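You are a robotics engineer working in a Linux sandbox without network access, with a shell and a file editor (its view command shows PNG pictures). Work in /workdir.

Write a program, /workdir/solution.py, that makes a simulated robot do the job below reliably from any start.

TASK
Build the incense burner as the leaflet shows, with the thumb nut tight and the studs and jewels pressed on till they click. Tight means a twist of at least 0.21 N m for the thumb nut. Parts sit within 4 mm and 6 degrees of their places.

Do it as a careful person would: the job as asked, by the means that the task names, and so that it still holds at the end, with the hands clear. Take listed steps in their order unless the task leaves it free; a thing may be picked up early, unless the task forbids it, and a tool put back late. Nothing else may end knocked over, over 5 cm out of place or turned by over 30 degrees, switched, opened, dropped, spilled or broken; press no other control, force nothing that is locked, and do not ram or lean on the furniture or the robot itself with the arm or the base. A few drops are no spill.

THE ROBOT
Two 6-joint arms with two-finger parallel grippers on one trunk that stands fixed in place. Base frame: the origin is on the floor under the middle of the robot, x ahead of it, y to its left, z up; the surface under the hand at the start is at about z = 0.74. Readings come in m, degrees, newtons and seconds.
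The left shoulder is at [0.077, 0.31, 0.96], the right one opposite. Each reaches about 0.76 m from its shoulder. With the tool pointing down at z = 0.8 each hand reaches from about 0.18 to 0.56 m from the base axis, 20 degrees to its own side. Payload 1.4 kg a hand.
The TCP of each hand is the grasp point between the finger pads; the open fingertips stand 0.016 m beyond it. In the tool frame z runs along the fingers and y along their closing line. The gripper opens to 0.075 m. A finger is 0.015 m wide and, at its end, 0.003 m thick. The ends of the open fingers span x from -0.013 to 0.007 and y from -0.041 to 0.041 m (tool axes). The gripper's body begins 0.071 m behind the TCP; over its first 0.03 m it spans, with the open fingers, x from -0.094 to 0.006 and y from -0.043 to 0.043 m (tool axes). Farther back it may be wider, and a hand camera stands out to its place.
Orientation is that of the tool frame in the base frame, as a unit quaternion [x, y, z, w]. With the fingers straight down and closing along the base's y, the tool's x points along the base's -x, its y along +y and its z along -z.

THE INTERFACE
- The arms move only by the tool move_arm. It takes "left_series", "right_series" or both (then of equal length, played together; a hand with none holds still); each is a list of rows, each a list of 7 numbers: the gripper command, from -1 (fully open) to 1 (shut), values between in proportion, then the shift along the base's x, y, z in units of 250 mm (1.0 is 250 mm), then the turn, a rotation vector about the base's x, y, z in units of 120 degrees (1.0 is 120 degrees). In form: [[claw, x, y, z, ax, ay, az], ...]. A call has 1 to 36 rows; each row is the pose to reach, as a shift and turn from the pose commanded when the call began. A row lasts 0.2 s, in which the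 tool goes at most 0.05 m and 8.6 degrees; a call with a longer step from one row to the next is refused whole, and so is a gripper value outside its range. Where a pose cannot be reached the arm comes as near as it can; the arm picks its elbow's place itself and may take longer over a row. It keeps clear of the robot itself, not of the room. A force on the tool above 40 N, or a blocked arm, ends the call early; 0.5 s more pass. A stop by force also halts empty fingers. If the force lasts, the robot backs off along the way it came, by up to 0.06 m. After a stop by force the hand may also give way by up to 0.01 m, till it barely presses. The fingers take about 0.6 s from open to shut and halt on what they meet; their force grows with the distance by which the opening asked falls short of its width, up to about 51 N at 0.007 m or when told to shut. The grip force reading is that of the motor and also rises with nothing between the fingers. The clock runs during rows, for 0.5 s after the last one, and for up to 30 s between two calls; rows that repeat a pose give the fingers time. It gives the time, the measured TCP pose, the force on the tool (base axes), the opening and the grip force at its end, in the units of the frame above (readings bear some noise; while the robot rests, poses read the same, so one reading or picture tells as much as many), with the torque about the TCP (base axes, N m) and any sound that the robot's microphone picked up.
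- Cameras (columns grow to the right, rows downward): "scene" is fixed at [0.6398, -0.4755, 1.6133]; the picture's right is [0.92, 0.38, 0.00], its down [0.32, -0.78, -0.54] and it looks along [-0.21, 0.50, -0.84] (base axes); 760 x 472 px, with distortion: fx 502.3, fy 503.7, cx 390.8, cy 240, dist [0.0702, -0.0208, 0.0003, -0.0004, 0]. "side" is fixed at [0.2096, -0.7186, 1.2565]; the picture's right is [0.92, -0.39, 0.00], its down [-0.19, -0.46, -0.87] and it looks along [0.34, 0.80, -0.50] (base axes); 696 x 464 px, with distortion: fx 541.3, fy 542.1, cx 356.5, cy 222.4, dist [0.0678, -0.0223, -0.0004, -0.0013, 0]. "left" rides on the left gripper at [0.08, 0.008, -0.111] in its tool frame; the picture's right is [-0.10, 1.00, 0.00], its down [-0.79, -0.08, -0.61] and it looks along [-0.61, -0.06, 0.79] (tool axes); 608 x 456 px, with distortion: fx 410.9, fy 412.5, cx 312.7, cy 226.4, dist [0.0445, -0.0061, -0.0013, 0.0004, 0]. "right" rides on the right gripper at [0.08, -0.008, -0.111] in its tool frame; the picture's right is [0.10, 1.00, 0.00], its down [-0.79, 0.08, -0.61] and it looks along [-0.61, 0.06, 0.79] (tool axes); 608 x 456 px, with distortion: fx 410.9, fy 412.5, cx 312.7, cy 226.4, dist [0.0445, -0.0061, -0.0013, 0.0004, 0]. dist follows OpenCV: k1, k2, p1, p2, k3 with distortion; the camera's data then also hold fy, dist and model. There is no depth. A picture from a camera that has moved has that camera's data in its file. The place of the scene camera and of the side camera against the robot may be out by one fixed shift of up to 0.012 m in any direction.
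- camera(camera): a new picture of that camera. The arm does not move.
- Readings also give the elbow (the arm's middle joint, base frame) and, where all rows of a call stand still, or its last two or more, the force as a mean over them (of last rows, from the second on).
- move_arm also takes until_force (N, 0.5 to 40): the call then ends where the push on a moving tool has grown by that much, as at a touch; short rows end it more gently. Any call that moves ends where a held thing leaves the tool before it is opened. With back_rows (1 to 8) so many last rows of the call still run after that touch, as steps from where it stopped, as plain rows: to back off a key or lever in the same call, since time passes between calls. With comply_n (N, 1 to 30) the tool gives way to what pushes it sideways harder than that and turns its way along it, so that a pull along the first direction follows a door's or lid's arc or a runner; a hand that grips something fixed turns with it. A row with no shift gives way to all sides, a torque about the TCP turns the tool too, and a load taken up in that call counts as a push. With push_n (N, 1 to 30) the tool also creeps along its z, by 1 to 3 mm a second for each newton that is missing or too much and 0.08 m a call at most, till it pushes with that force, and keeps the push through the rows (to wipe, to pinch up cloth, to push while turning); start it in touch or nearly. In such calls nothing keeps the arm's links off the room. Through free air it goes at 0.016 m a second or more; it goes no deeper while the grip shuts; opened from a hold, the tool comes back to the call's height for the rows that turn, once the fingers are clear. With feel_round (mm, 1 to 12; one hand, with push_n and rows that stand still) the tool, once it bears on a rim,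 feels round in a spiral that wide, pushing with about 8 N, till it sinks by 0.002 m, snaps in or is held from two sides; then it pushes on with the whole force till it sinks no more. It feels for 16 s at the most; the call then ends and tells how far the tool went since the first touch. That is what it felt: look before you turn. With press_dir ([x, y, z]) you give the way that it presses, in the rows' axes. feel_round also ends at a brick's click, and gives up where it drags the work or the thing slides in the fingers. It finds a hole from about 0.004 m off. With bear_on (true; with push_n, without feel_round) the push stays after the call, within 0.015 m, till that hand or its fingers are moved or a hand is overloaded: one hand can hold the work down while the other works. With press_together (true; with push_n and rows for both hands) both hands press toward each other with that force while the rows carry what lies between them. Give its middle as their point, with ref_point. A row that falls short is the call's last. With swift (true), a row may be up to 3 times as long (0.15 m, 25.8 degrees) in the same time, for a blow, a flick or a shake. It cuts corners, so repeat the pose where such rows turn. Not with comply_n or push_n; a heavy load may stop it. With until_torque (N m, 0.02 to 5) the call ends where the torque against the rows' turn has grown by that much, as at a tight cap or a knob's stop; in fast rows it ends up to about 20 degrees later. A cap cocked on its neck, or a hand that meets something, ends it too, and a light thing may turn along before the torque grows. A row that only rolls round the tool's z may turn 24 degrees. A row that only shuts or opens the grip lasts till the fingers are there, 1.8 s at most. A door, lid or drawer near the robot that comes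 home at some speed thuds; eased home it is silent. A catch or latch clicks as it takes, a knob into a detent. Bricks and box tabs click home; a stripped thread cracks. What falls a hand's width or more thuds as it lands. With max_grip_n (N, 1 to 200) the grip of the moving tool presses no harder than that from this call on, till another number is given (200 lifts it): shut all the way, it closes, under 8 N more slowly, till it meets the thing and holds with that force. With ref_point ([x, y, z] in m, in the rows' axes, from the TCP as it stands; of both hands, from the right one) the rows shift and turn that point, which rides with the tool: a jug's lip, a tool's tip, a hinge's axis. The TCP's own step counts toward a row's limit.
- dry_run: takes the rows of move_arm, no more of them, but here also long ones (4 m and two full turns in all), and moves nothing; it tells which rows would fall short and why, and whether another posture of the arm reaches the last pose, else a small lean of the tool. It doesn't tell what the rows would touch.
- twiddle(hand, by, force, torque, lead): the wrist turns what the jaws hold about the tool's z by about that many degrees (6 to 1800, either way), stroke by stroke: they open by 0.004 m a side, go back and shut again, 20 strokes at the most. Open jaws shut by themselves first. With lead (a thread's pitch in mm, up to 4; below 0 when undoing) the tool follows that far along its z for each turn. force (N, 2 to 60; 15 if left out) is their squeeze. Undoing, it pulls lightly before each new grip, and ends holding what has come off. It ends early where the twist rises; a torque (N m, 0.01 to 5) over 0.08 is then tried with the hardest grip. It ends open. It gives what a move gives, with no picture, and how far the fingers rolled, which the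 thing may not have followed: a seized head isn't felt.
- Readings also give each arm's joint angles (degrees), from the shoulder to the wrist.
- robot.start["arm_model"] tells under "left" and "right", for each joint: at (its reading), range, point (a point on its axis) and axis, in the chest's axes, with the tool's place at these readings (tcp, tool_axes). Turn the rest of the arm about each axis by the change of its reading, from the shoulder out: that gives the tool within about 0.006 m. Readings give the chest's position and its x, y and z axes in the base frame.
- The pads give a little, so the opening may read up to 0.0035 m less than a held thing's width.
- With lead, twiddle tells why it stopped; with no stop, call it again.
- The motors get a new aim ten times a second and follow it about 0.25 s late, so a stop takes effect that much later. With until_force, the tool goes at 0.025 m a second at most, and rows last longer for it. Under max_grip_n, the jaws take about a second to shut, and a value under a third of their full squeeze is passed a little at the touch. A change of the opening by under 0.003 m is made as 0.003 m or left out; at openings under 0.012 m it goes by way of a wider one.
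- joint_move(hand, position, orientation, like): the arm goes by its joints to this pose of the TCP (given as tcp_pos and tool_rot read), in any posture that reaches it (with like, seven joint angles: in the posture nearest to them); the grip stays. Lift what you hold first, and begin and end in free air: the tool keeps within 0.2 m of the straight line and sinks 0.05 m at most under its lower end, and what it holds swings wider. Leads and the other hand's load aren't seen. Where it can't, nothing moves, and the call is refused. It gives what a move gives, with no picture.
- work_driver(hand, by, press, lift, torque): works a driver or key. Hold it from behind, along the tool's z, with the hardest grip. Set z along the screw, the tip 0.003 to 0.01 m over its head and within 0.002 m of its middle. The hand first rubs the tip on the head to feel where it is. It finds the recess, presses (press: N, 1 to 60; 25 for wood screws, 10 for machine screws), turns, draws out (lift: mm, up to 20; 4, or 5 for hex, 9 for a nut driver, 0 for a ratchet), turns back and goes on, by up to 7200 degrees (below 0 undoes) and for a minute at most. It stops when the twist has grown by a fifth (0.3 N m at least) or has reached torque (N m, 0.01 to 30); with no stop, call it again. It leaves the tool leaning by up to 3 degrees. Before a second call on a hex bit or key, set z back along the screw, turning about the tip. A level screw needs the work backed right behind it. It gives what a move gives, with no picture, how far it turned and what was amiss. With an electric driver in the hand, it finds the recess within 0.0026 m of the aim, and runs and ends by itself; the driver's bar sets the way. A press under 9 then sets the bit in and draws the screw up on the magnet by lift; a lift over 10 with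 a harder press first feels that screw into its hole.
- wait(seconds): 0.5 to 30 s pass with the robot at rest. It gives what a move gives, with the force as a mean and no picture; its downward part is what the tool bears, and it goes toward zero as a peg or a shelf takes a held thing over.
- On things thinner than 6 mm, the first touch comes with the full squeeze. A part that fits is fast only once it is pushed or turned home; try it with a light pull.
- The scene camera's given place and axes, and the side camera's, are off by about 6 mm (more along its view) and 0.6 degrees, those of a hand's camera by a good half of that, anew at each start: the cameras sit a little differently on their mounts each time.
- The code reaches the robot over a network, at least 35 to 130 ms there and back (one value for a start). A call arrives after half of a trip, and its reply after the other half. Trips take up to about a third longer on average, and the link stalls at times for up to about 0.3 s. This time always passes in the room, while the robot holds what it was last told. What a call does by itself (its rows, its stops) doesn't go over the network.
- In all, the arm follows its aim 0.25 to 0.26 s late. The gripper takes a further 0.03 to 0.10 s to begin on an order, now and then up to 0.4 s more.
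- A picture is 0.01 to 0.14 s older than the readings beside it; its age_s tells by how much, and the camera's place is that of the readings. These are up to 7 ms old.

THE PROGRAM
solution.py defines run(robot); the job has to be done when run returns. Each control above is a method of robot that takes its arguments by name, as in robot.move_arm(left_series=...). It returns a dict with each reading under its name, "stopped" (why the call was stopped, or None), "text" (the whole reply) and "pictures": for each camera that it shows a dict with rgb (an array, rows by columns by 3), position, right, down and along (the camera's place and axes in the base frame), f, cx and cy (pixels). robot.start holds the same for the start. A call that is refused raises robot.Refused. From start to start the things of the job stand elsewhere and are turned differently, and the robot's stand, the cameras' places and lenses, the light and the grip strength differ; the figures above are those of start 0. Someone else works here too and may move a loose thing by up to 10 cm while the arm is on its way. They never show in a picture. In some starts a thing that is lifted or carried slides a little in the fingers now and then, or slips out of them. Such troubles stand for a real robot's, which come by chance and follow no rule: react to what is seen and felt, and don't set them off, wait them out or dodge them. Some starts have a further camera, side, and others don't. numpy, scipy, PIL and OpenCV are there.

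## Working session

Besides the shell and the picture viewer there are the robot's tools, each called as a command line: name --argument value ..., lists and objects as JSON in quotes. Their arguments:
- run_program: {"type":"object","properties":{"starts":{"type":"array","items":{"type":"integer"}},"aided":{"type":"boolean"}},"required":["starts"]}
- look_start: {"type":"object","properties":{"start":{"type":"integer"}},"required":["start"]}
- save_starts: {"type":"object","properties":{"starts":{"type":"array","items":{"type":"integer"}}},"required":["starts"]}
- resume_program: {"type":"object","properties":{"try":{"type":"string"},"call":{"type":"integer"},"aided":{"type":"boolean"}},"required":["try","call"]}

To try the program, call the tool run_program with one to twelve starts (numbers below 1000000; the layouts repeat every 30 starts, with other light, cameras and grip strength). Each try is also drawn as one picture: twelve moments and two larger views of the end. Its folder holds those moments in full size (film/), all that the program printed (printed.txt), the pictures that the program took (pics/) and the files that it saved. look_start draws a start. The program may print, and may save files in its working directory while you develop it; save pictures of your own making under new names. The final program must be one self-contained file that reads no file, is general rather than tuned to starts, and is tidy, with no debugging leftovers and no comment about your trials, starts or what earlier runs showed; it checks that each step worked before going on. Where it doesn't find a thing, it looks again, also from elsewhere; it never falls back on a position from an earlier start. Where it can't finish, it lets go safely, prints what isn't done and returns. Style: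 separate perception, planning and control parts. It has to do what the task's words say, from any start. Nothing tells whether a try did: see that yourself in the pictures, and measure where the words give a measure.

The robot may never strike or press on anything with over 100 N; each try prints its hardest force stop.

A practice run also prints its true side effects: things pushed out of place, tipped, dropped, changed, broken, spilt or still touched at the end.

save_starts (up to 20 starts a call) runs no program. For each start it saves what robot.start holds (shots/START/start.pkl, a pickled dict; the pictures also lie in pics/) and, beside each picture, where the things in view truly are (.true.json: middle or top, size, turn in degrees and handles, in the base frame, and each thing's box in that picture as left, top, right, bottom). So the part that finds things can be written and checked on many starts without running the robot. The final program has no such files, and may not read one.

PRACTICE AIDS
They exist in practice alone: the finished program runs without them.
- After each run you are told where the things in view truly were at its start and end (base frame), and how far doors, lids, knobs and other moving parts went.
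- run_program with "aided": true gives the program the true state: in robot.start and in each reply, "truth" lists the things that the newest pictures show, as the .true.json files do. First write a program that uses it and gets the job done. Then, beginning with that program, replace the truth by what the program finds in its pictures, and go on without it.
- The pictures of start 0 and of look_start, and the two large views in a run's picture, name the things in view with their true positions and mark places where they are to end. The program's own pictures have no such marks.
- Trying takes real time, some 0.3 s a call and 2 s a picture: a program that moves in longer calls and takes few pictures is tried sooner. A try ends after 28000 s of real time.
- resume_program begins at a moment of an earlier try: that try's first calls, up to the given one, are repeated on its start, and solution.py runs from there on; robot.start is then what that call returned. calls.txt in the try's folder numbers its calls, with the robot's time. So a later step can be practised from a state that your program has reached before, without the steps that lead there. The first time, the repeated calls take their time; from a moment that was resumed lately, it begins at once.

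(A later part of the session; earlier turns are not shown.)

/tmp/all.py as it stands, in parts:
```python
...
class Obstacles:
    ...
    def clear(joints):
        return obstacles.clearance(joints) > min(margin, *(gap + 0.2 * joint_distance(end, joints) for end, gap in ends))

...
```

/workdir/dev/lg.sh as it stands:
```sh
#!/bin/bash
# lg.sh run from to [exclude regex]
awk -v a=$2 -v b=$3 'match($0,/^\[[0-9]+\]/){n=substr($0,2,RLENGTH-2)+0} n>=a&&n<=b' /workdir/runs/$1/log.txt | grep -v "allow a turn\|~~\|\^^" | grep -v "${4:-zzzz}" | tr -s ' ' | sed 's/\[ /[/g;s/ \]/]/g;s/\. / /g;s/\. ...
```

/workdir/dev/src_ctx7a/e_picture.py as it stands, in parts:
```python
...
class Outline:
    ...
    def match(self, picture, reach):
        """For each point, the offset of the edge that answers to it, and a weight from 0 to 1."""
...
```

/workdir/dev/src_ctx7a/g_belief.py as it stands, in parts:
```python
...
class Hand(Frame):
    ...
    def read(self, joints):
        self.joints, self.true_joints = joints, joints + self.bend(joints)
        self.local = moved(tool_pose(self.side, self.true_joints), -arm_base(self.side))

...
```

```bash
cd /workdir && H=400 python dev/v.py 3 030s170:777,781,786,788,798,800; N=60 W=200 dev/lg.sh 030_start170 800 860 "fit " | head -50; ls runs/030_start170/ runs/030_start170/film
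```

```text
[801] nudge r [-3.2 2.3 17.3] -> [-1.9 2.4 17.3 2.3 2.4 -0.2] F [-7.7, -2.2, 13.4]
[802] nudge r [-1.9 2.4 17.3] -> [-0.9 1.1 16.6 2.4 2.5 -0.3] F [-10.0, -2.3, 17.6]
[802] ## SETBACK the nut is not in the fingers
[803] ## move nut right cost 7.0 tilt 50 [531 -112 754] to [378 56 892]
[806] nudge r [-4.8 -2.6 24] -> [2.9 -0.3 9 -0 -1 -0.3] F [-6.6, -1.0, 6.4]
[808] nudge r [2.8 -0.4 10.1] -> [3.2 -0 9.8 0.3 -0.3 -0.5] F [-3.3, -2.3, 8.8]
[809] nudge r [3.2 -0 9.8] -> [3.2 -0.2 9.8 0.8 0.1 -0.4] F [-4.2, -2.3, 11.1]
[810] nudge r [3.2 -0.2 9.8] -> [3.3 -0.4 9 0.7 0.4 -0.2] F [-5.9, -3.4, 15.4]
[811] nudge r [0.8 -0 18.7] -> [2 -0.2 17.8 1.1 1.1 -0.8] F [-8.1, -6.7, 25.3]
[812] nudge r [2 -0.2 17.8] -> [3.2 -1.1 17.3 1.7 1.9 -1.1] F [-10.8, -7.6, 31.4]
[812] ## SETBACK the nut is not in the fingers
[813] ## move nut right cost 5.8 tilt 50 [531 -110 754] to [378 56 892]
[816] nudge r [-7.4 0.4 22.3] -> [2.5 0.1 9.9 0 -0.2 -0] F [-1.0, -1.0, 3.6]
[818] nudge r [2.2 0.6 11.2] -> [2.1 0.8 11.7 0.7 -0.2 -0.2] F [-4.1, -1.6, 8.6]
[819] nudge r [2.1 0.8 11.7] -> [1.6 1.1 11.9 1.2 -0.1 -0.1] F [-5.2, -2.0, 13.2]
[820] nudge r [1.6 1.1 11.9] -> [2.5 0.8 10.5 1.3 0.9 -0.3] F [-8.4, -3.6, 19.2]
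[821] nudge r [-0.1 1.1 20.2] -> [1.7 0.1 20.1 2.3 1.7 -1] F [-9.2, -6.8, 27.9]
[822] TEXT move_arm stopped in row 3 (right hand): the force on the tool passed its limit at 40 N (the readings are from after the stop); the commanded pose is now the measured one ['stopped in row 3 
[822] ## SETBACK the right arm was stopped (stopped in row 3 (right hand): the force on the tool passed its limit at 40 N (the readings are from after the stop); the commanded pose is now the measured
[823] ## move nut right cost 5.8 tilt 50 [532 -111 754] to [378 56 892]
[826] nudge r [-6.3 -1.1 23.6] -> [1.9 0.1 10.4 0.1 0.1 -0.3] F [-2.4, -1.4, 5.0]
[828] nudge r [2.3 -0.2 11.8] -> [2.6 -0.2 11.3 0.1 0.3 -0.6] F [-2.0, -3.1, 9.2]
[829] nudge r [2.6 -0.2 11.3] -> [2.2 -0.6 13 1.3 0.3 -0.3] F [-5.6, -3.5, 14.8]
[830] nudge r [2.2 -0.6 13] -> [2.4 -0.7 12.5 1.5 0.5 -0.5] F [-8.0, -4.7, 21.1]
[831] nudge r [-0.1 -0.4 22.1] -> [1.9 -0.8 19.1 1.3 2.1 -1] F [-11.2, -6.9, 31.2]
[832] TEXT move_arm stopped in row 2 (right hand): the force on the tool passed its limit at 42 N (the readings are from after the stop); the commanded pose is now the measured one ['stopped in row 2 
[832] ## SETBACK the right arm was stopped (stopped in row 2 (right hand): the force on the tool passed its limit at 42 N (the readings are from after the stop); the commanded pose is now the measured
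[833] ## move nut right cost 6.8 tilt 50 [532 -111 754] to [378 56 892]
[836] nudge r [-6.5 -0.1 23.3] -> [1.4 0.5 12.4 0.4 -0.4 -0.2] F [-3.4, -2.4, 6.8]
[838] nudge r [2 -0.2 13.1] -> [3.2 -0.9 12.9 0.8 0.4 -0.8] F [-5.3, -2.8, 12.9]
[839] nudge r [3.2 -0.9 12.9] -> [3.3 -0.4 11.9 0.8 0.9 -0.9] F [-5.8, -4.6, 16.9]
[840] nudge r [3.3 -0.4 11.9] -> [3.3 -0.4 11.6 0.9 0.9 -0.7] F [-5.0, -5.7, 21.8]
[841] nudge r [0.7 -0.1 21.3] -> [1.9 -1.5 22 3 2.2 -0.7] F [-13.7, -8.9, 33.8]
[842] TEXT move_arm stopped in row 2 (right hand): the force on the tool passed its limit at 42 N (the readings are from after the stop); the commanded pose is now the measured one ['stopped in row 2 
[842] ## SETBACK the right arm was stopped (stopped in row 2 (right hand): the force on the tool passed its limit at 42 N (the readings are from after the stop); the commanded pose is now the measured
[843] ## move nut right cost 7.2 tilt 50 [532 -111 754] to [378 56 892]
[846] nudge r [-6.2 0.4 24.3] -> [2.4 0.2 12.8 0.1 -0.6 -0.2] F [-2.3, -0.2, 6.1]
[848] nudge r [2.4 0.6 13.8] -> [2.5 0.9 14.6 1.4 0.3 -0.1] F [-4.7, -1.6, 12.2]
[849] nudge r [2.5 0.9 14.6] -> [3 0.6 14.1 1.3 0.4 -0.5] F [-4.0, -3.4, 16.1]
[850] nudge r [3 0.6 14.1] -> [3.4 -0.1 13.6 1.6 0.5 -0.7] F [-6.7, -5.4, 21.7]
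[851] nudge r [0.9 0.1 23.3] -> [3.1 -0.3 21 1.8 2.1 -1.3] F [-12.3, -6.8, 34.8]
[852] TEXT move_arm stopped in row 2 (right hand): the force on the tool passed its limit at 42 N (the readings are from after the stop); the commanded pose is now the measured one ['stopped in row 2 
[852] ## SETBACK the right arm was stopped (stopped in row 2 (right hand): the force on the tool passed its limit at 42 N (the readings are from after the stop); the commanded pose is now the measured
[852] ## GAVE UP
[855] cpu 124
runs/030_start170/:
calls.txt
cp
film
film.png
fits.pkl
log.txt
moves.pkl
ov
pics
printed.txt
shots.pkl
solution.py

runs/030_start170/film:
00_0s.png
01_35s.png
02_94s.png
03_135s.png
04_193s.png
05_305s.png
06_419s.png
07_650s.png
08_760s.png
09_891s.png
10_1101s.png
11_1224s.png
```

View /workdir/dev/v.png

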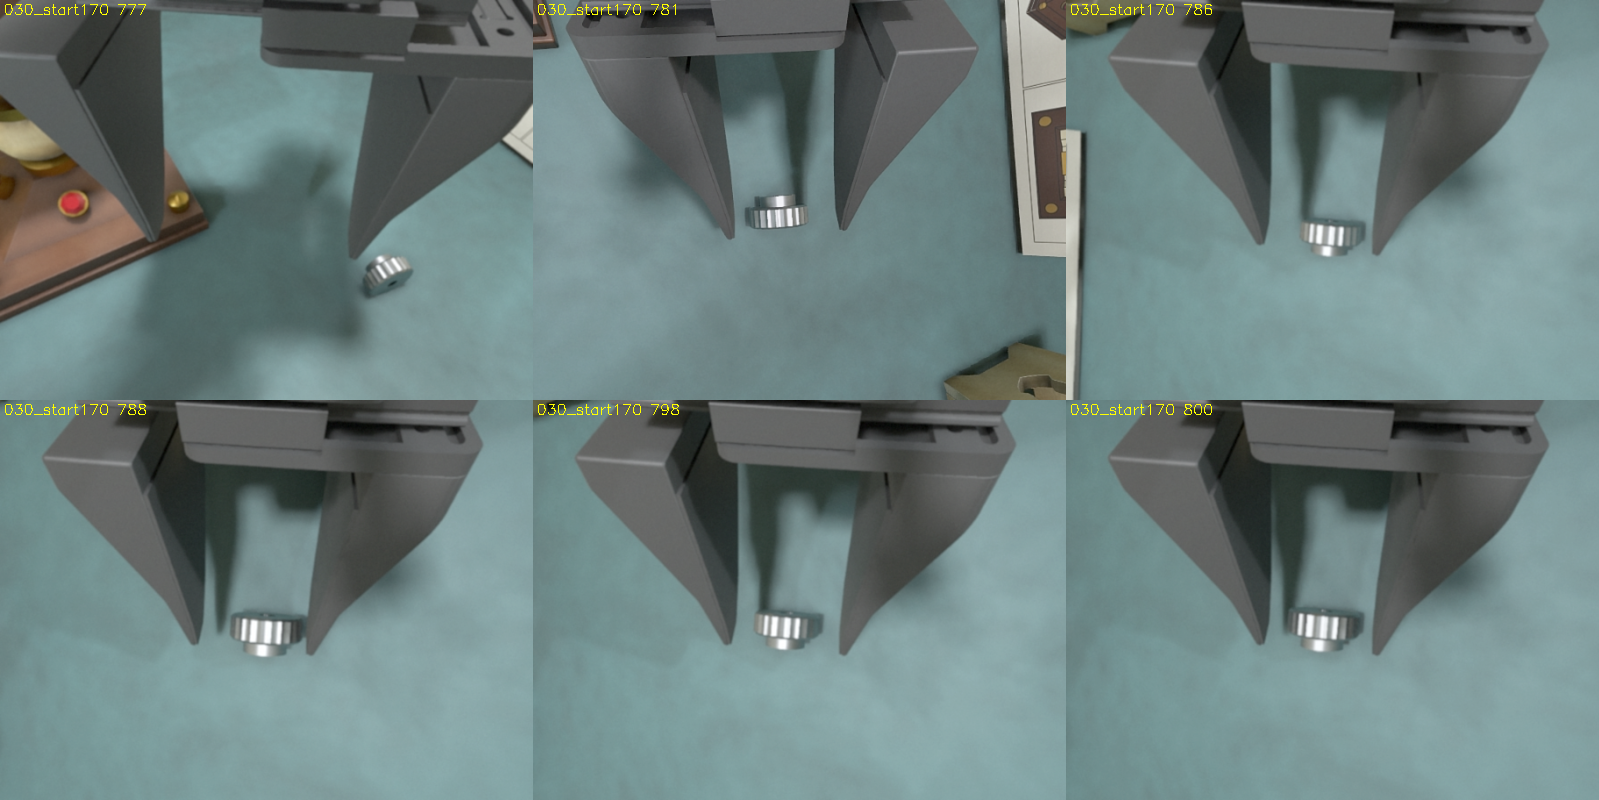

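```bash
cd /workdir && cat dev/t19.py; python dev/t19.py 030s170:790:right 030s170:820:right 030s170:850:right; grep -n "FALLEN_TILTS\|USUAL_TILTS" src/c_parts.py; cat src/c_parts.py
```

```text
# t19.py run:call:side ... nearest things to each part of the arm at a picture
import sys
exec(open('/workdir/dev/load.py').read())
names=['finger']*FINGERS+['rail']*16+['motor']*2+['stalk']*3+['camera']+[f'link{i}' for i in range(30)]
for a in sys.argv[1:]:
    run,call,side=a.split(':');call=int(call);d=_index(run)[0]
    cp=[f for f in sorted(glob.glob(d+'/cp/*')) if int(os.path.basename(f)[:4])>=call][0]
    job=restore(cp);job=job[0] if isinstance(job,tuple) else job;w=job.world;h=w.hands[side]
    q,g=pickle.load(open(d+'/shots.pkl','rb'))[call][side];h.gap=g;h.read(q);B=h.balls()
    print(a,os.path.basename(cp),q.round(),'tcp',(h.pose[:3,3]/MM).round(),'front',job.planner.room.front,job.planner.room.leaflet)
    out=[(t.shape.distance(apply(inverse(t.pose),B[:,:3]))-B[:,3],t.name) for t in w.things]+[(job.planner.room.distance(B[:,:3])-B[:,3],'room'),(B[:,2]-B[:,3]-TABLE_Z,'table')]
    print('   ',[(n,names[g.argmin()],round(g.min()/MM)) for g,n in sorted(out,key=lambda o:o[0].min())[:5]],'nonfinger table',names[FINGERS+(B[FINGERS:,2]-B[FINGERS:,3]).argmin()],round(((B[FINGERS:,2]-B[FINGERS:,3]).min()-TABLE_Z)/MM))
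STUD_SEAT = at_mm(58, 58, 19.7)
JEWEL_SEAT = at_mm(33.4, 0, 30.7) @ turn_y(37)
WINDOW = at_mm(38, 0, 50) @ turn_y(96.3)


def body_rim(inset):
    corners = [(43.5, inset - 43.5, 99.7), (43.5, -33, 99.7), (42.4, -22, 89.6)]
    line = np.array(corners + [(x, -y, z) for x, y, z in corners[::-1]]) - [inset, 0, 0]
    return line * MM, UP


SHAPES = {shape.name: shape for shape in [
    Shape('foot', [Solid('square', WOOD, [(0, 0), (72, 0), (72, 7), (70, 7), (70, 19.7), (47.7, 19.7), (16, 44), (0, 44)]),
                   rod('square', GREY, 5.9, 44, 143.5), rod('round', GREY, 2.9, 143.5, 164),
                   rod('round', BRASS, 2.2, 0, 5.7, pose=JEWEL_SEAT, fourfold=True)],
          [(circle(2.6, STUD_SEAT), UP)], period=90, coloured=(-1, 40 * MM)),
    Shape('stud', [Solid('round', BRASS, [(0, -9.85), (1.2, -9.85), (2.17, -8.85), (2.17, 0), (0, 0)], crisp=False),
                   Solid('round', BRASS, [(0, 0), (6.9, 0), (6.9, 7.5), (0.3, 11.8), (0, 11.8)])]),
    Shape('jewel', [rod('round', BRASS, 8, 0, 8),
                    Solid('round', RED, [(0, 8), (7.1, 8), (3.9, 12), (0, 12)], crisp=False)]),
    Shape('band', [bored(BRASS, 9, [(14, 0), (18.8, 1.3), (18.8, 8.7), (14, 10)])]),
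    Shape('bead', [bored(CREAM, 8.9, [(11.3, 0), (17.5, 3.3), (21.7, 8), (23.8, 12.5), (23.8, 19.5), (21.7, 24),
                                      (17.5, 28.7), (11.3, 32)], 0.4)]),
    Shape('neck', [bored(WOOD, 8.9, [(13, 0), (13, 8), (27.7, 14.7), (27.7, 24)])]),
    Shape('capital', [Solid('square', WOOD, [(6.5, 0), (41.7, 0), (42, 10), (23.4, 10), (23.5, 26), (6.5, 26)])],
          period=90),
    Shape('washer', [bored(GREY, 3.4, [(12.9, 0), (12.9, 6)])], coloured=(5 * MM, 1)),
    Shape('nut', [rod('round', GREY, 14.4, 6.5, 14.6, bore=3.2), rod('round', GREY, 6, 0, 6.5, bore=3.2, outlined=False)],
          coloured=(14 * MM, 1)),
    Shape('body', [Solid('square', CREAM, [(24.6, 0), (32.3, 0), (42.4, 89.6), (34.7, 89.6)]),
                   rod('square', CREAM, 3, 89.6, 99, pose=at_mm(39.5, 37, 0), stretch=2, fourfold=True, outlined=False)],
          [body_rim(0), body_rim(7.7), (circle(10.8, WINDOW), WINDOW[:3, 2])], period=90, edges_below=88 * MM),
    Shape('liner', [Solid('square', BRASS, [(0, 0), (25.4, 0), (29.2, 36), (28.2, 36), (24.6, 1.5), (0, 1.5)]),
                    rod('square', BRASS, 7.4, 35, 36, pose=at_mm(36.6, 0, 0), stretch=7.8, fourfold=True)], period=90),
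    Shape('grate', [rod('round', GREY, 21, 0, 1.5), rod('round', GREY, 4, 1.5, 9, outlined=False),
                    rod('round', GREY, 6.3, 9, 21)]),
    Shape('lid', [Solid('square', BRASS, [(0, 0), (26, 0), (26, 7.6), (30.5, 7.6), (30.5, 8.2), (7.9, 30), (0, 30)]),
                  Solid('round', BRASS, [(0, 30), (5.4, 30), (5.4, 34), (8.7, 36.4), (8.7, 46.8), (0.5, 53), (0, 53)])],
          period=90),
    Shape('strip', [rod('square', CREAM, 15, 0, 12, stretch=65)], period=180),
]}
COUNTS = {name: {'stud': 4, 'jewel': 4, 'band': 2}.get(name, 1) for name in SHAPES}

Traceback (most recent call last):
  File "/workdir/dev/t19.py", line 9, in <module>
    q,g=pickle.load(open(d+'/shots.pkl','rb'))[call][side];h.gap=g;h.read(q);B=h.balls()
        ~~~~~~~~~~~~~~~~~~~~~~~~~~~~~~~~~~~~~~^^^^^^
KeyError: 790
```

View /workdir/runs/030_start170/film/10_1101s.png

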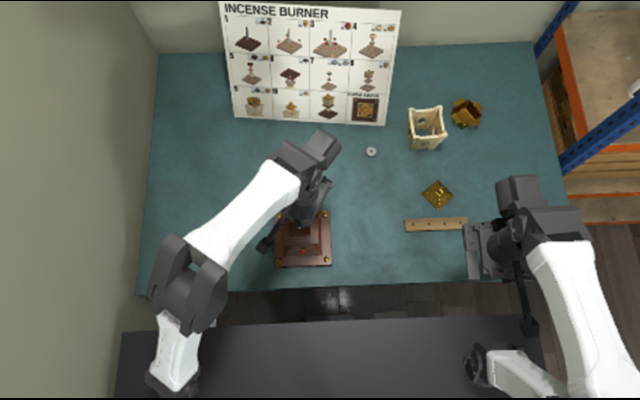

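```bash
cd /workdir && python dev/t19.py 030s170:788:right 030s170:800:right 030s170:847:right; grep -n "FALLEN_TILTS\|USUAL_TILTS" src/*.py | head -5; sed -n 1,30p src/f_detect.py
```

```text
030s170:788:right 0796_nut_t1160.8.pkl [  7.  51. 103.  -0.  36. 107.] tcp [ 528. -123.  779.] front 0.7200000000000005 (np.float64(-0.21999999999999964), np.float64(0.28000000000000047))
    [('nut', 'finger', 4), ('table', 'finger', 18), ('lid', 'rail', 33), ('body', 'finger', 44), ('strip', 'rail', 51)] nonfinger table rail 28
030s170:800:right 0803_nut_t1168.1.pkl [  7.  51. 104.  -1.  36. 106.] tcp [ 524. -122.  780.] front 0.7200000000000005 (np.float64(-0.21999999999999964), np.float64(0.28000000000000047))
    [('nut', 'finger', 8), ('table', 'finger', 18), ('lid', 'rail', 33), ('body', 'finger', 46), ('strip', 'rail', 50)] nonfinger table rail 29
030s170:847:right 0855_end_t1223.8.pkl [  7.  52. 100.   4.  38. 103.] tcp [ 529. -122.  786.] front 0.7200000000000005 (np.float64(-0.21999999999999964), np.float64(0.28000000000000047))
    [('nut', 'finger', 8), ('table', 'finger', 25), ('lid', 'rail', 31), ('body', 'finger', 38), ('strip', 'rail', 61)] nonfinger table rail 35
src/f_detect.py:18:USUAL_TILTS = {'stud': (145, 90)}
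src/f_detect.py:19:FALLEN_TILTS = {'stud': (63,), 'jewel': (90, 128, 180), 'band': (90,), 'bead': (45, 90), 'neck': (45, 180),
src/h_world.py:153:        return USUAL_TILTS.get(name, (0,)) + (FALLEN_TILTS.get(name, ()) if name in self.fallen else ())
src/h_world.py:210:        tilt = min(USUAL_TILTS.get(shape.name, (0,)) + FALLEN_TILTS.get(shape.name, ()), key=lambda t: abs(t - tilt))
src/j_plans.py:278:        return [Seat(thing.name, None, moved(resting(thing.shape, USUAL_TILTS.get(thing.name, (0,))[0], yaw), spot), HOVER)
# =============================================================================
# Perception: finding parts on the table
# =============================================================================

WORK_AREA = np.array([[0.14, -0.64], [0.84, 0.78]])

# Where each material lies in (log red/green, log blue/green), counted from the table's colour.
MATERIAL_CHROMA = {
    TABLE: [(-0.2, 0.06), (0.03, 0.03), (0.02, -0.05), (-0.2, -0.15)],
    BRASS: [(0.12, -0.36), (0.22, -1.6), (1.0, -1.6), (0.52, -0.62), (0.3, -0.42)],
    WOOD: [(0.36, -0.1), (0.58, -0.12), (0.8, -0.5), (0.68, -0.48), (0.5, -0.24)],
    CREAM: [(0.24, -0.16), (0.33, -0.16), (0.5, -0.48), (0.38, -0.46), (0.2, -0.27)],
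    RED: [(0.75, 0.1), (2.4, 0.4), (2.4, -0.6), (0.95, -0.45)],
    GREY: [(0.14, 0.03), (0.3, 0.03), (0.3, -0.07), (0.14, -0.05)],
}

# How a part may lie: the angle of its axis from the vertical; the later ones only after a fall.
USUAL_TILTS = {'stud': (145, 90)}
FALLEN_TILTS = {'stud': (63,), 'jewel': (90, 128, 180), 'band': (90,), 'bead': (45, 90), 'neck': (45, 180),
                'capital': (40, 139, 180), 'nut': (40, 90, 180), 'body': (96.3, 180), 'liner': (62, 180),
                'grate': (127, 180), 'lid': (58, 119)}


def _likeness_table():
    layers = []
    for corners in MATERIAL_CHROMA.values():
        outside = np.ones((300, 300), np.uint8)
        cv2.fillPoly(outside, [np.round((np.array(corners) + [0.5, 2.0]) * 100).astype(np.int32)], 0)
        layers.append(np.exp(-0.5 * (cv2.distanceTransform(outside, cv2.DIST_L2, 5) / 4.5) ** 2))
    return np.stack(layers, -1)
```

View /workdir/runs/030_start170/film/11_1224s.png

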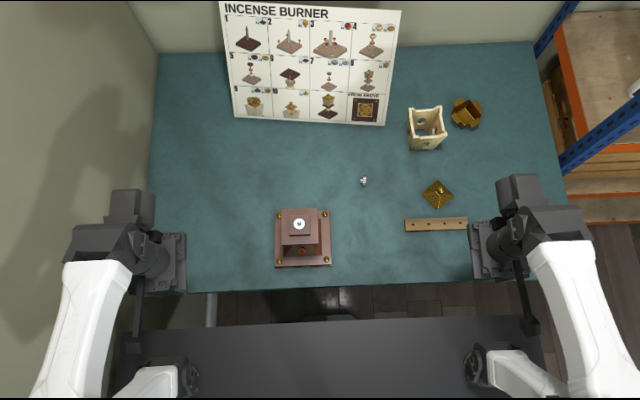

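```bash
cd /workdir && cat dev/hooks.py | head -120
```

```text
# ---------------------------------------------------------------- dev hooks
import pickle,time,sys,traceback,io
np.set_printoptions(precision=1,suppress=True,linewidth=220)
_LOG=open('log.txt','w',buffering=1)
_S=dict(call=0,pic=0,moves=[])
def log(*a): print('[%d]'%_S['call'],*a,file=_LOG)
def say(*a): log('##',*a)
class _Robot:
    def __init__(s,r): s._r=r;s.start=r.start;s.Refused=r.Refused
    def __getattr__(s,n):
        f=getattr(s._r,n)
        def g(**k):
            r=f(**k);_S['call']+=1
            if n!='camera':
                extra=[l for l in r['text'].split('\n') if l and 'allow' not in l and not l.startswith(('t:','left_','right_','chest','stops so'))]
                if extra or r['stopped']: log('   TEXT',n,r['stopped'],extra)
            if 't' in r: _S['t']=r['t']
            if 'truth' in r: _S['truth']=r['truth']
            return r
        return g
def _wrap(cls,name):
    def deco(f):
        old=getattr(cls,name);setattr(cls,name,lambda s,*a,**k:f(old,s,*a,**k))
    return deco
def mmdeg(t): return np.r_[t[:3]/MM,np.degrees(t[3:])]
@_wrap(Arms,'send')
def _(old,s,side,aims,*a,**k):
    a0,r0=s.aim[side],s.read[side]
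    try: old(s,side,aims,*a,**k)
    finally: _S['moves'].append((side,a0,r0,aims[-1],s.read[side],len(aims),sys._getframe(2).f_code.co_name,s.reply[side+'_force']))
@_wrap(Arms,'nudge')
def _(old,s,side,pose,*a,**k):
    e0=mmdeg(twist_between(pose,s.world.hands[side].pose));old(s,side,pose,*a,**k)
    log('      nudge',side[0],e0[:3],'->',mmdeg(twist_between(pose,s.world.hands[side].pose)),'F',s.reply[side+'_force'])
@_wrap(Setback,'__init__')
def _(old,s,*a): old(s,*a);say('SETBACK',*a)
def _trace(cls,name,pre=None,post=None):
    @_wrap(cls,name)
    def _(old,s,*a,**k):
        if pre: pre(s,*a,**k)
        r=old(s,*a,**k)
        if post: post(s,*a,**k)
        return r
def _at(tag): return lambda s,*a:log('   ',tag,s.thing.name,'AT',mmdeg(s.seat.error(s.thing))-[0,0,s.seat.gate/MM*(tag not in('home',)),0,0,0],'F',s.arms.reply[s.side+'_force'])
for _n in ('look','hover','sink','rub','bears_on_gate'): _trace(Fitting,_n,None,_at(_n))
def _tilt(g): return round(math.degrees(math.atan2(-g.tool[:3,0]@g.away,-g.tool[:3,2]@g.away)))
_trace(Fitting,'run',lambda s:say('fit',s.thing.name,s.side,'cost %.1f'%s.setting.cost,'tilt',_tilt(s.load.grasp),s.world.hands[s.side].joints_for(s.setting.tool).round()))
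_trace(Fitting,'run',None,lambda s:say('DONE',s.thing.name,mmdeg(s.seat.error(s.thing)),'clicked'*(s.thing in s.world.clicked),'cpu %.0f'%time.process_time()))
_trace(Job,'move',lambda s,o,w:o and say('move',w,o.side,'cost %.1f'%o.cost,'tilt',_tilt(o.grasp),(o.thing.middle/MM).round(),'to',(o.seat.pose[:3,3]/MM).round()))
_trace(Job,'advance',lambda s,step,seats:checkpoint((s,),step.name))
_trace(Job,'rework',lambda s,k,seat:(checkpoint((s,),'rework'),say('refit',k.__name__,seat.name,mmdeg(seat.error(s.occupant(seat))))))
_trace(Job,'tighten',lambda s,seat:checkpoint((s,),'screw'))
_trace(Job,'make_room',lambda s,t:say('search room for',t.name))
_trace(Arms,'turn',None,lambda s,side,ax,ang,**k: log('      turn %.0f'%ang,'torque',s.reply[side+'_wrist_torque'][2],'F',s.reply[side+'_force'],'roll %.0f'%s.world.hands[side].joints[5]))
_trace(Twisting,'look',None,lambda s:log('   foot',(s.world.foot.pose[:2,3]/MM).round(),'%.1f cap %.1f'%(heading(s.world.foot.pose[:3,0]),wrap(heading(s.world.named('capital')[0].local[:3,0]),90)),s.thing.name,mmdeg(s.seat.error(s.thing))))
_trace(Tightening,'run',lambda s:say('tighten',s.side),lambda s:say('TIGHT',mmdeg(s.seat.error(s.thing))))
_trace(Squaring,'run',lambda s:say('square',s.side,'%.1f'%s.askew),lambda s:say('SQUARED %.1f'%s.askew))
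_trace(Skills,'pass_over',lambda s,side,m:say('pass cost %.1f'%m.cost,(m.giving[:3,3]/MM).round()))
_trace(Skills,'search',lambda s,n,*a:say('search',n))
_trace(Skills,'survey',None,lambda s:say('survey',[(t.name,round(float(t.evidence))) for t in s.world.things if t.evidence<8],s.world.missing()))
_trace(Arms,'bear',None,lambda s,side,f,*a:log('     lean',f,'F',s.reply[side+'_force']))
@_wrap(Arms,'set_gap')
def _(old,s,side,gap,**k):
    old(s,side,gap,**k);log('     gap',side[0],'%.1f -> %.1f'%(gap/MM,s.world.hands[side].gap/MM),s.reply[side+'_grasp_force'])
@_wrap(Arms,'picture')
def _(old,s,*a,**k):
    p=old(s,*a,**k);p.call=_S['call'];_S.setdefault('shots',{})[p.call]={h:(v.joints,v.gap) for h,v in s.world.hands.items()};return p
def overlay(p,fit,name):
    pix=fit.outline.pixels;c=(pix.min(0)+pix.max(0))/2;r=max((pix.max(0)-pix.min(0)).max()/2+12,45)
    sc=160/r;M=np.array([[sc,0,160-c[0]*sc],[0,sc,160-c[1]*sc]])
    im=cv2.warpAffine((255*(np.clip(p.rgb[...,::-1],0,255)/255.)**.7).astype(np.uint8),M,(320,320),flags=cv2.INTER_CUBIC)
    for u,ok in zip(pix*sc+M[:,2],(np.abs(fit.misses)<1)&(fit.weights>.4)): cv2.circle(im,(int(u[0]*16),int(u[1]*16)),10,(0,255,0) if ok else (0,0,255),-1,cv2.LINE_AA,4)
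    if p.name in SIDES: im=im[::-1,::-1].copy()
    cv2.putText(im,'%d %s %s %.2f s%.1f'%(p.call,p.name[0],name,fit.support,fit.surprise),(2,12),0,.45,(0,255,255),1)
    os.makedirs('ov',exist_ok=True);cv2.imwrite('ov/%04d_%s.jpg'%(p.call,name),im)
@_wrap(World,'fit')
def _(old,s,p,t,*a,**k):
    fit=old(s,p,t,*a,**k)
    if fit is None: log('    fit',p.name,t.name,None)
    else:
        pose=t.shape.alike(s.cameras[p.name].pose@fit.pose,t.pose)
        log('    fit',p.name,t.name,'n%d sup %.2f surprise %.1f'%(fit.count,fit.support,fit.surprise),mmdeg(twist_between(t.pose,pose)));overlay(p,fit,t.name)
        if not a and fit.support>.4:
            C=inverse(s.cameras[p.name].pose);_S.setdefault('fits',[]).append((p.call,p.name,t.name,fit.pose,fit.support,p.mount,p.finger_gap,C@t.pose,isinstance(t.parent,Hand),[(o.name,C@o.pose) for o in s.things if o is not t and norm(o.middle-t.middle)<.2]))
    return fit
class _P(pickle.Pickler):
    def persistent_id(s,o):
        if isinstance(o,Shape): return ('shape',o.name)
        if isinstance(o,_Robot): return ('robot',0)
        if isinstance(o,type) and globals().get(o.__name__) is o: return ('class',o.__name__)
def checkpoint(obj,tag):
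    os.makedirs('cp',exist_ok=True)
    with open('cp/%04d_%s_t%.1f.pkl'%(_S['call'],tag,_S.get('t',0)),'wb') as f: _P(f).dump((obj,_S['call']))
def restore(path,robot=None):
    class U(pickle.Unpickler):
        def persistent_load(s,i): return SHAPES[i[1]] if i[0]=='shape' else robot if i[0]=='robot' else globals()[i[1]]
    obj,_S['call']=U(open(path,'rb')).load();return obj
def run(robot):
    try: experiment(_Robot(robot))
    except Exception: log("## CRASH",*[l.strip()[:90] for l in traceback.format_exc().splitlines() if not any(x in l for x in ("old","lambda",", in _","~~","^^"))][-5:]);print("crashed")
    log('cpu %.0f'%time.process_time());pickle.dump(_S['moves'],open('moves.pkl','wb'));pickle.dump(_S.get('shots'),open('shots.pkl','wb'));pickle.dump(_S.get('fits'),open('fits.pkl','wb'))
```

```bash
cd /workdir && grep -n "merit" src/e_picture.py; sed -n '/^class Hand/,$p' src/g_belief.py | head -60
```

```text
156:        self.merit = self.support - 0.003 * self.surprise ** 2
230:        fit = max((f for f in fits if f.support > 0), key=lambda f: f.merit, default=None)
231:        if fit is None or (best is not None and fit.merit < best.merit + 0.015):
class Hand(Frame):
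    """The true tool frame: the joints' readings plus unknown offsets and the sag under gravity."""

    def __init__(self, side):
        super().__init__(Frame(None, shift(*arm_base(side))), np.eye(4))
        self.side, self.gap = side, FULL_GAP
        self.joints, self.offsets = np.zeros(6), np.zeros(6)

    def bend(self, joints):
        return self.offsets + JOINT_SAG * gravity_torques(self.side, joints)

    def read(self, joints):
        self.joints, self.true_joints = joints, joints + self.bend(joints)
        self.local = moved(tool_pose(self.side, self.true_joints), -arm_base(self.side))

    def sensitivity(self):
        return arm_jacobian(self.side, self.true_joints)

    def correct(self, change):
        self.offsets = self.offsets + np.degrees(change)
        self.read(self.joints)

    @property
    def stand(self):
        """Carries the arm's model to where the arm truly stands."""
        return self.parent.local @ shift(*-arm_base(self.side))

    def pose_at(self, joints):
        return self.stand @ tool_pose(self.side, joints + self.bend(joints))

    def joints_for(self, pose, margin=0.0):
        """The readings at which the tool truly has this pose, or None if it is out of reach."""
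        joints = solve_joints(self.side, inverse(self.stand) @ pose, -10)
        if joints is None or joint_margin(joints - self.offsets) < margin:
            return None
        return joints - self.bend(joints - self.offsets)

    def balls(self, joints=None, gap=None):
        joints = self.true_joints + (0 if joints is None else joints - self.joints)
        return carried(self.stand, arm_balls(self.side, joints, self.gap if gap is None else gap))


class Belief:
    def __init__(self):
        self.frames, self.covariance = [], np.zeros((0, 0))

    def _slot(self, frame):
        first = 6 * self.frames.index(frame)
        return slice(first, first + 6)

    def add(self, frame, covariance):
        self.frames.append(frame)
        self.covariance = np.pad(self.covariance, (0, 6))
        self.loosen(frame, covariance)
        return frame

    def remove(self, frame):
        slot = self._slot(frame)
        self.covariance = np.delete(np.delete(self.covariance, slot, 0), slot, 1)
        self.frames.remove(frame)
```

```bash
cd /workdir && cat > dev/t20.py <<'E'
# support of the held thing in the two looks after each pick
import glob,re,sys,collections,numpy as np
res=collections.defaultdict(list)
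for run in sys.argv[1:]:
  for f in sorted(glob.glob(f'/workdir/runs/{run}_*/log.txt')):
    L=open(f).read().split('\n')
    for i,l in enumerate(L):
        m=re.match(r'\[(\d+)\] ## move (\w+) (\w+) .*tilt (-?\d+)',l)
        if not m: continue
        name=m[2];calls=collections.OrderedDict();gap=None
        for k in L[i+1:i+80]:
            if '##' in k: break
            g=re.match(r'\[(\d+)\]\s+gap . (0\.0|75\.0) ->',k)
            if g: gap=int(g[1]);calls.clear()
            g=re.match(r'\[(\d+)\]\s+fit \w+ (\w+) (None|n(\d+) sup ([\d.]+) surprise ([\d.]+))',k)
            if g and gap and g[2]==name and int(g[1])<=gap+3:
                calls[int(g[1])]=max(calls.get(int(g[1]),0),0 if g[3]=='None' else float(g[5])-.003*float(g[6])**2)
        if len(calls)==2: res[name].append((*[round(v,2) for v in calls.values()],f[14:26],gap,int(m[4])))
for n,r in res.items():
    a=np.array([x[:2] for x in r]);print(n,len(r),'median',np.median(a,0),'low:',sorted(r,key=lambda x:x[1])[:3])
E
python dev/t20.py 029 030
```

```text
jewel 87 median [0.69 0.72] low: [(0.58, 0.56, '030_start158', 421, -5), (0.58, 0.57, '030_start171', 625, 0), (0.58, 0.6, '030_start170', 427, 5)]
stud 71 median [0.8  0.83] low: [(0.86, 0, '029_start150', 169, 5), (0.55, 0.11, '030_start159', 203, 40), (0.66, 0.66, '030_start170', 230, 45)]
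foot 25 median [0.7 0.7] low: [(0.69, 0.63, '030_start169', 410, 15), (0.63, 0.64, '029_start156', 64, 15), (0.67, 0.64, '030_start159', 476, 10)]
band 35 median [0.73 0.74] low: [(0.66, 0.64, '029_start155', 425, 50), (0.64, 0.64, '030_start170', 577, -25), (0.68, 0.66, '030_start170', 43, -5)]
bead 20 median [0.755 0.785] low: [(0.75, 0.74, '029_start151', 560, -15), (0.75, 0.75, '029_start155', 459, -15), (0.75, 0.75, '029_start156', 530, -15)]
neck 19 median [0.62 0.63] low: [(0.54, 0.49, '030_start169', 608, 50), (0.56, 0.57, '030_start170', 62, -5), (0.56, 0.6, '029_start156', 602, 5)]
capital 18 median [0.79 0.78] low: [(0.72, 0.69, '030_start169', 567, 30), (0.7, 0.69, '030_start169', 656, 15), (0.76, 0.72, '029_start157', 679, 10)]
washer 18 median [0.665 0.65 ] low: [(0.64, 0.54, '029_start156', 662, 5), (0.65, 0.61, '029_start154', 578, 25), (0.62, 0.61, '029_start155', 574, 15)]
nut 21 median [0.57 0.59] low: [(0.5, 0.53, '029_start157', 736, 0), (0.56, 0.53, '030_start159', 686, 0), (0.53, 0.54, '030_start171', 820, 0)]
body 14 median [0.6   0.585] low: [(0.55, 0.54, '029_start157', 959, 20), (0.57, 0.55, '029_start156', 916, 25), (0.58, 0.57, '029_start150', 950, 20)]
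liner 14 median [0.69  0.685] low: [(0.63, 0.63, '029_start153', 916, 45), (0.63, 0.65, '029_start151', 995, 20), (0.66, 0.67, '029_start152', 1425, 30)]
grate 14 median [0.605 0.61 ] low: [(0.56, 0.54, '029_start150', 1018, 25), (0.54, 0.56, '029_start157', 1021, 30), (0.58, 0.57, '030_start171', 1136, 25)]
lid 14 median [0.715 0.72 ] low: [(0.55, 0.56, '029_start154', 915, 35), (0.68, 0.63, '029_start150', 1039, 40), (0.72, 0.69, '029_start151', 1047, 25)]
```

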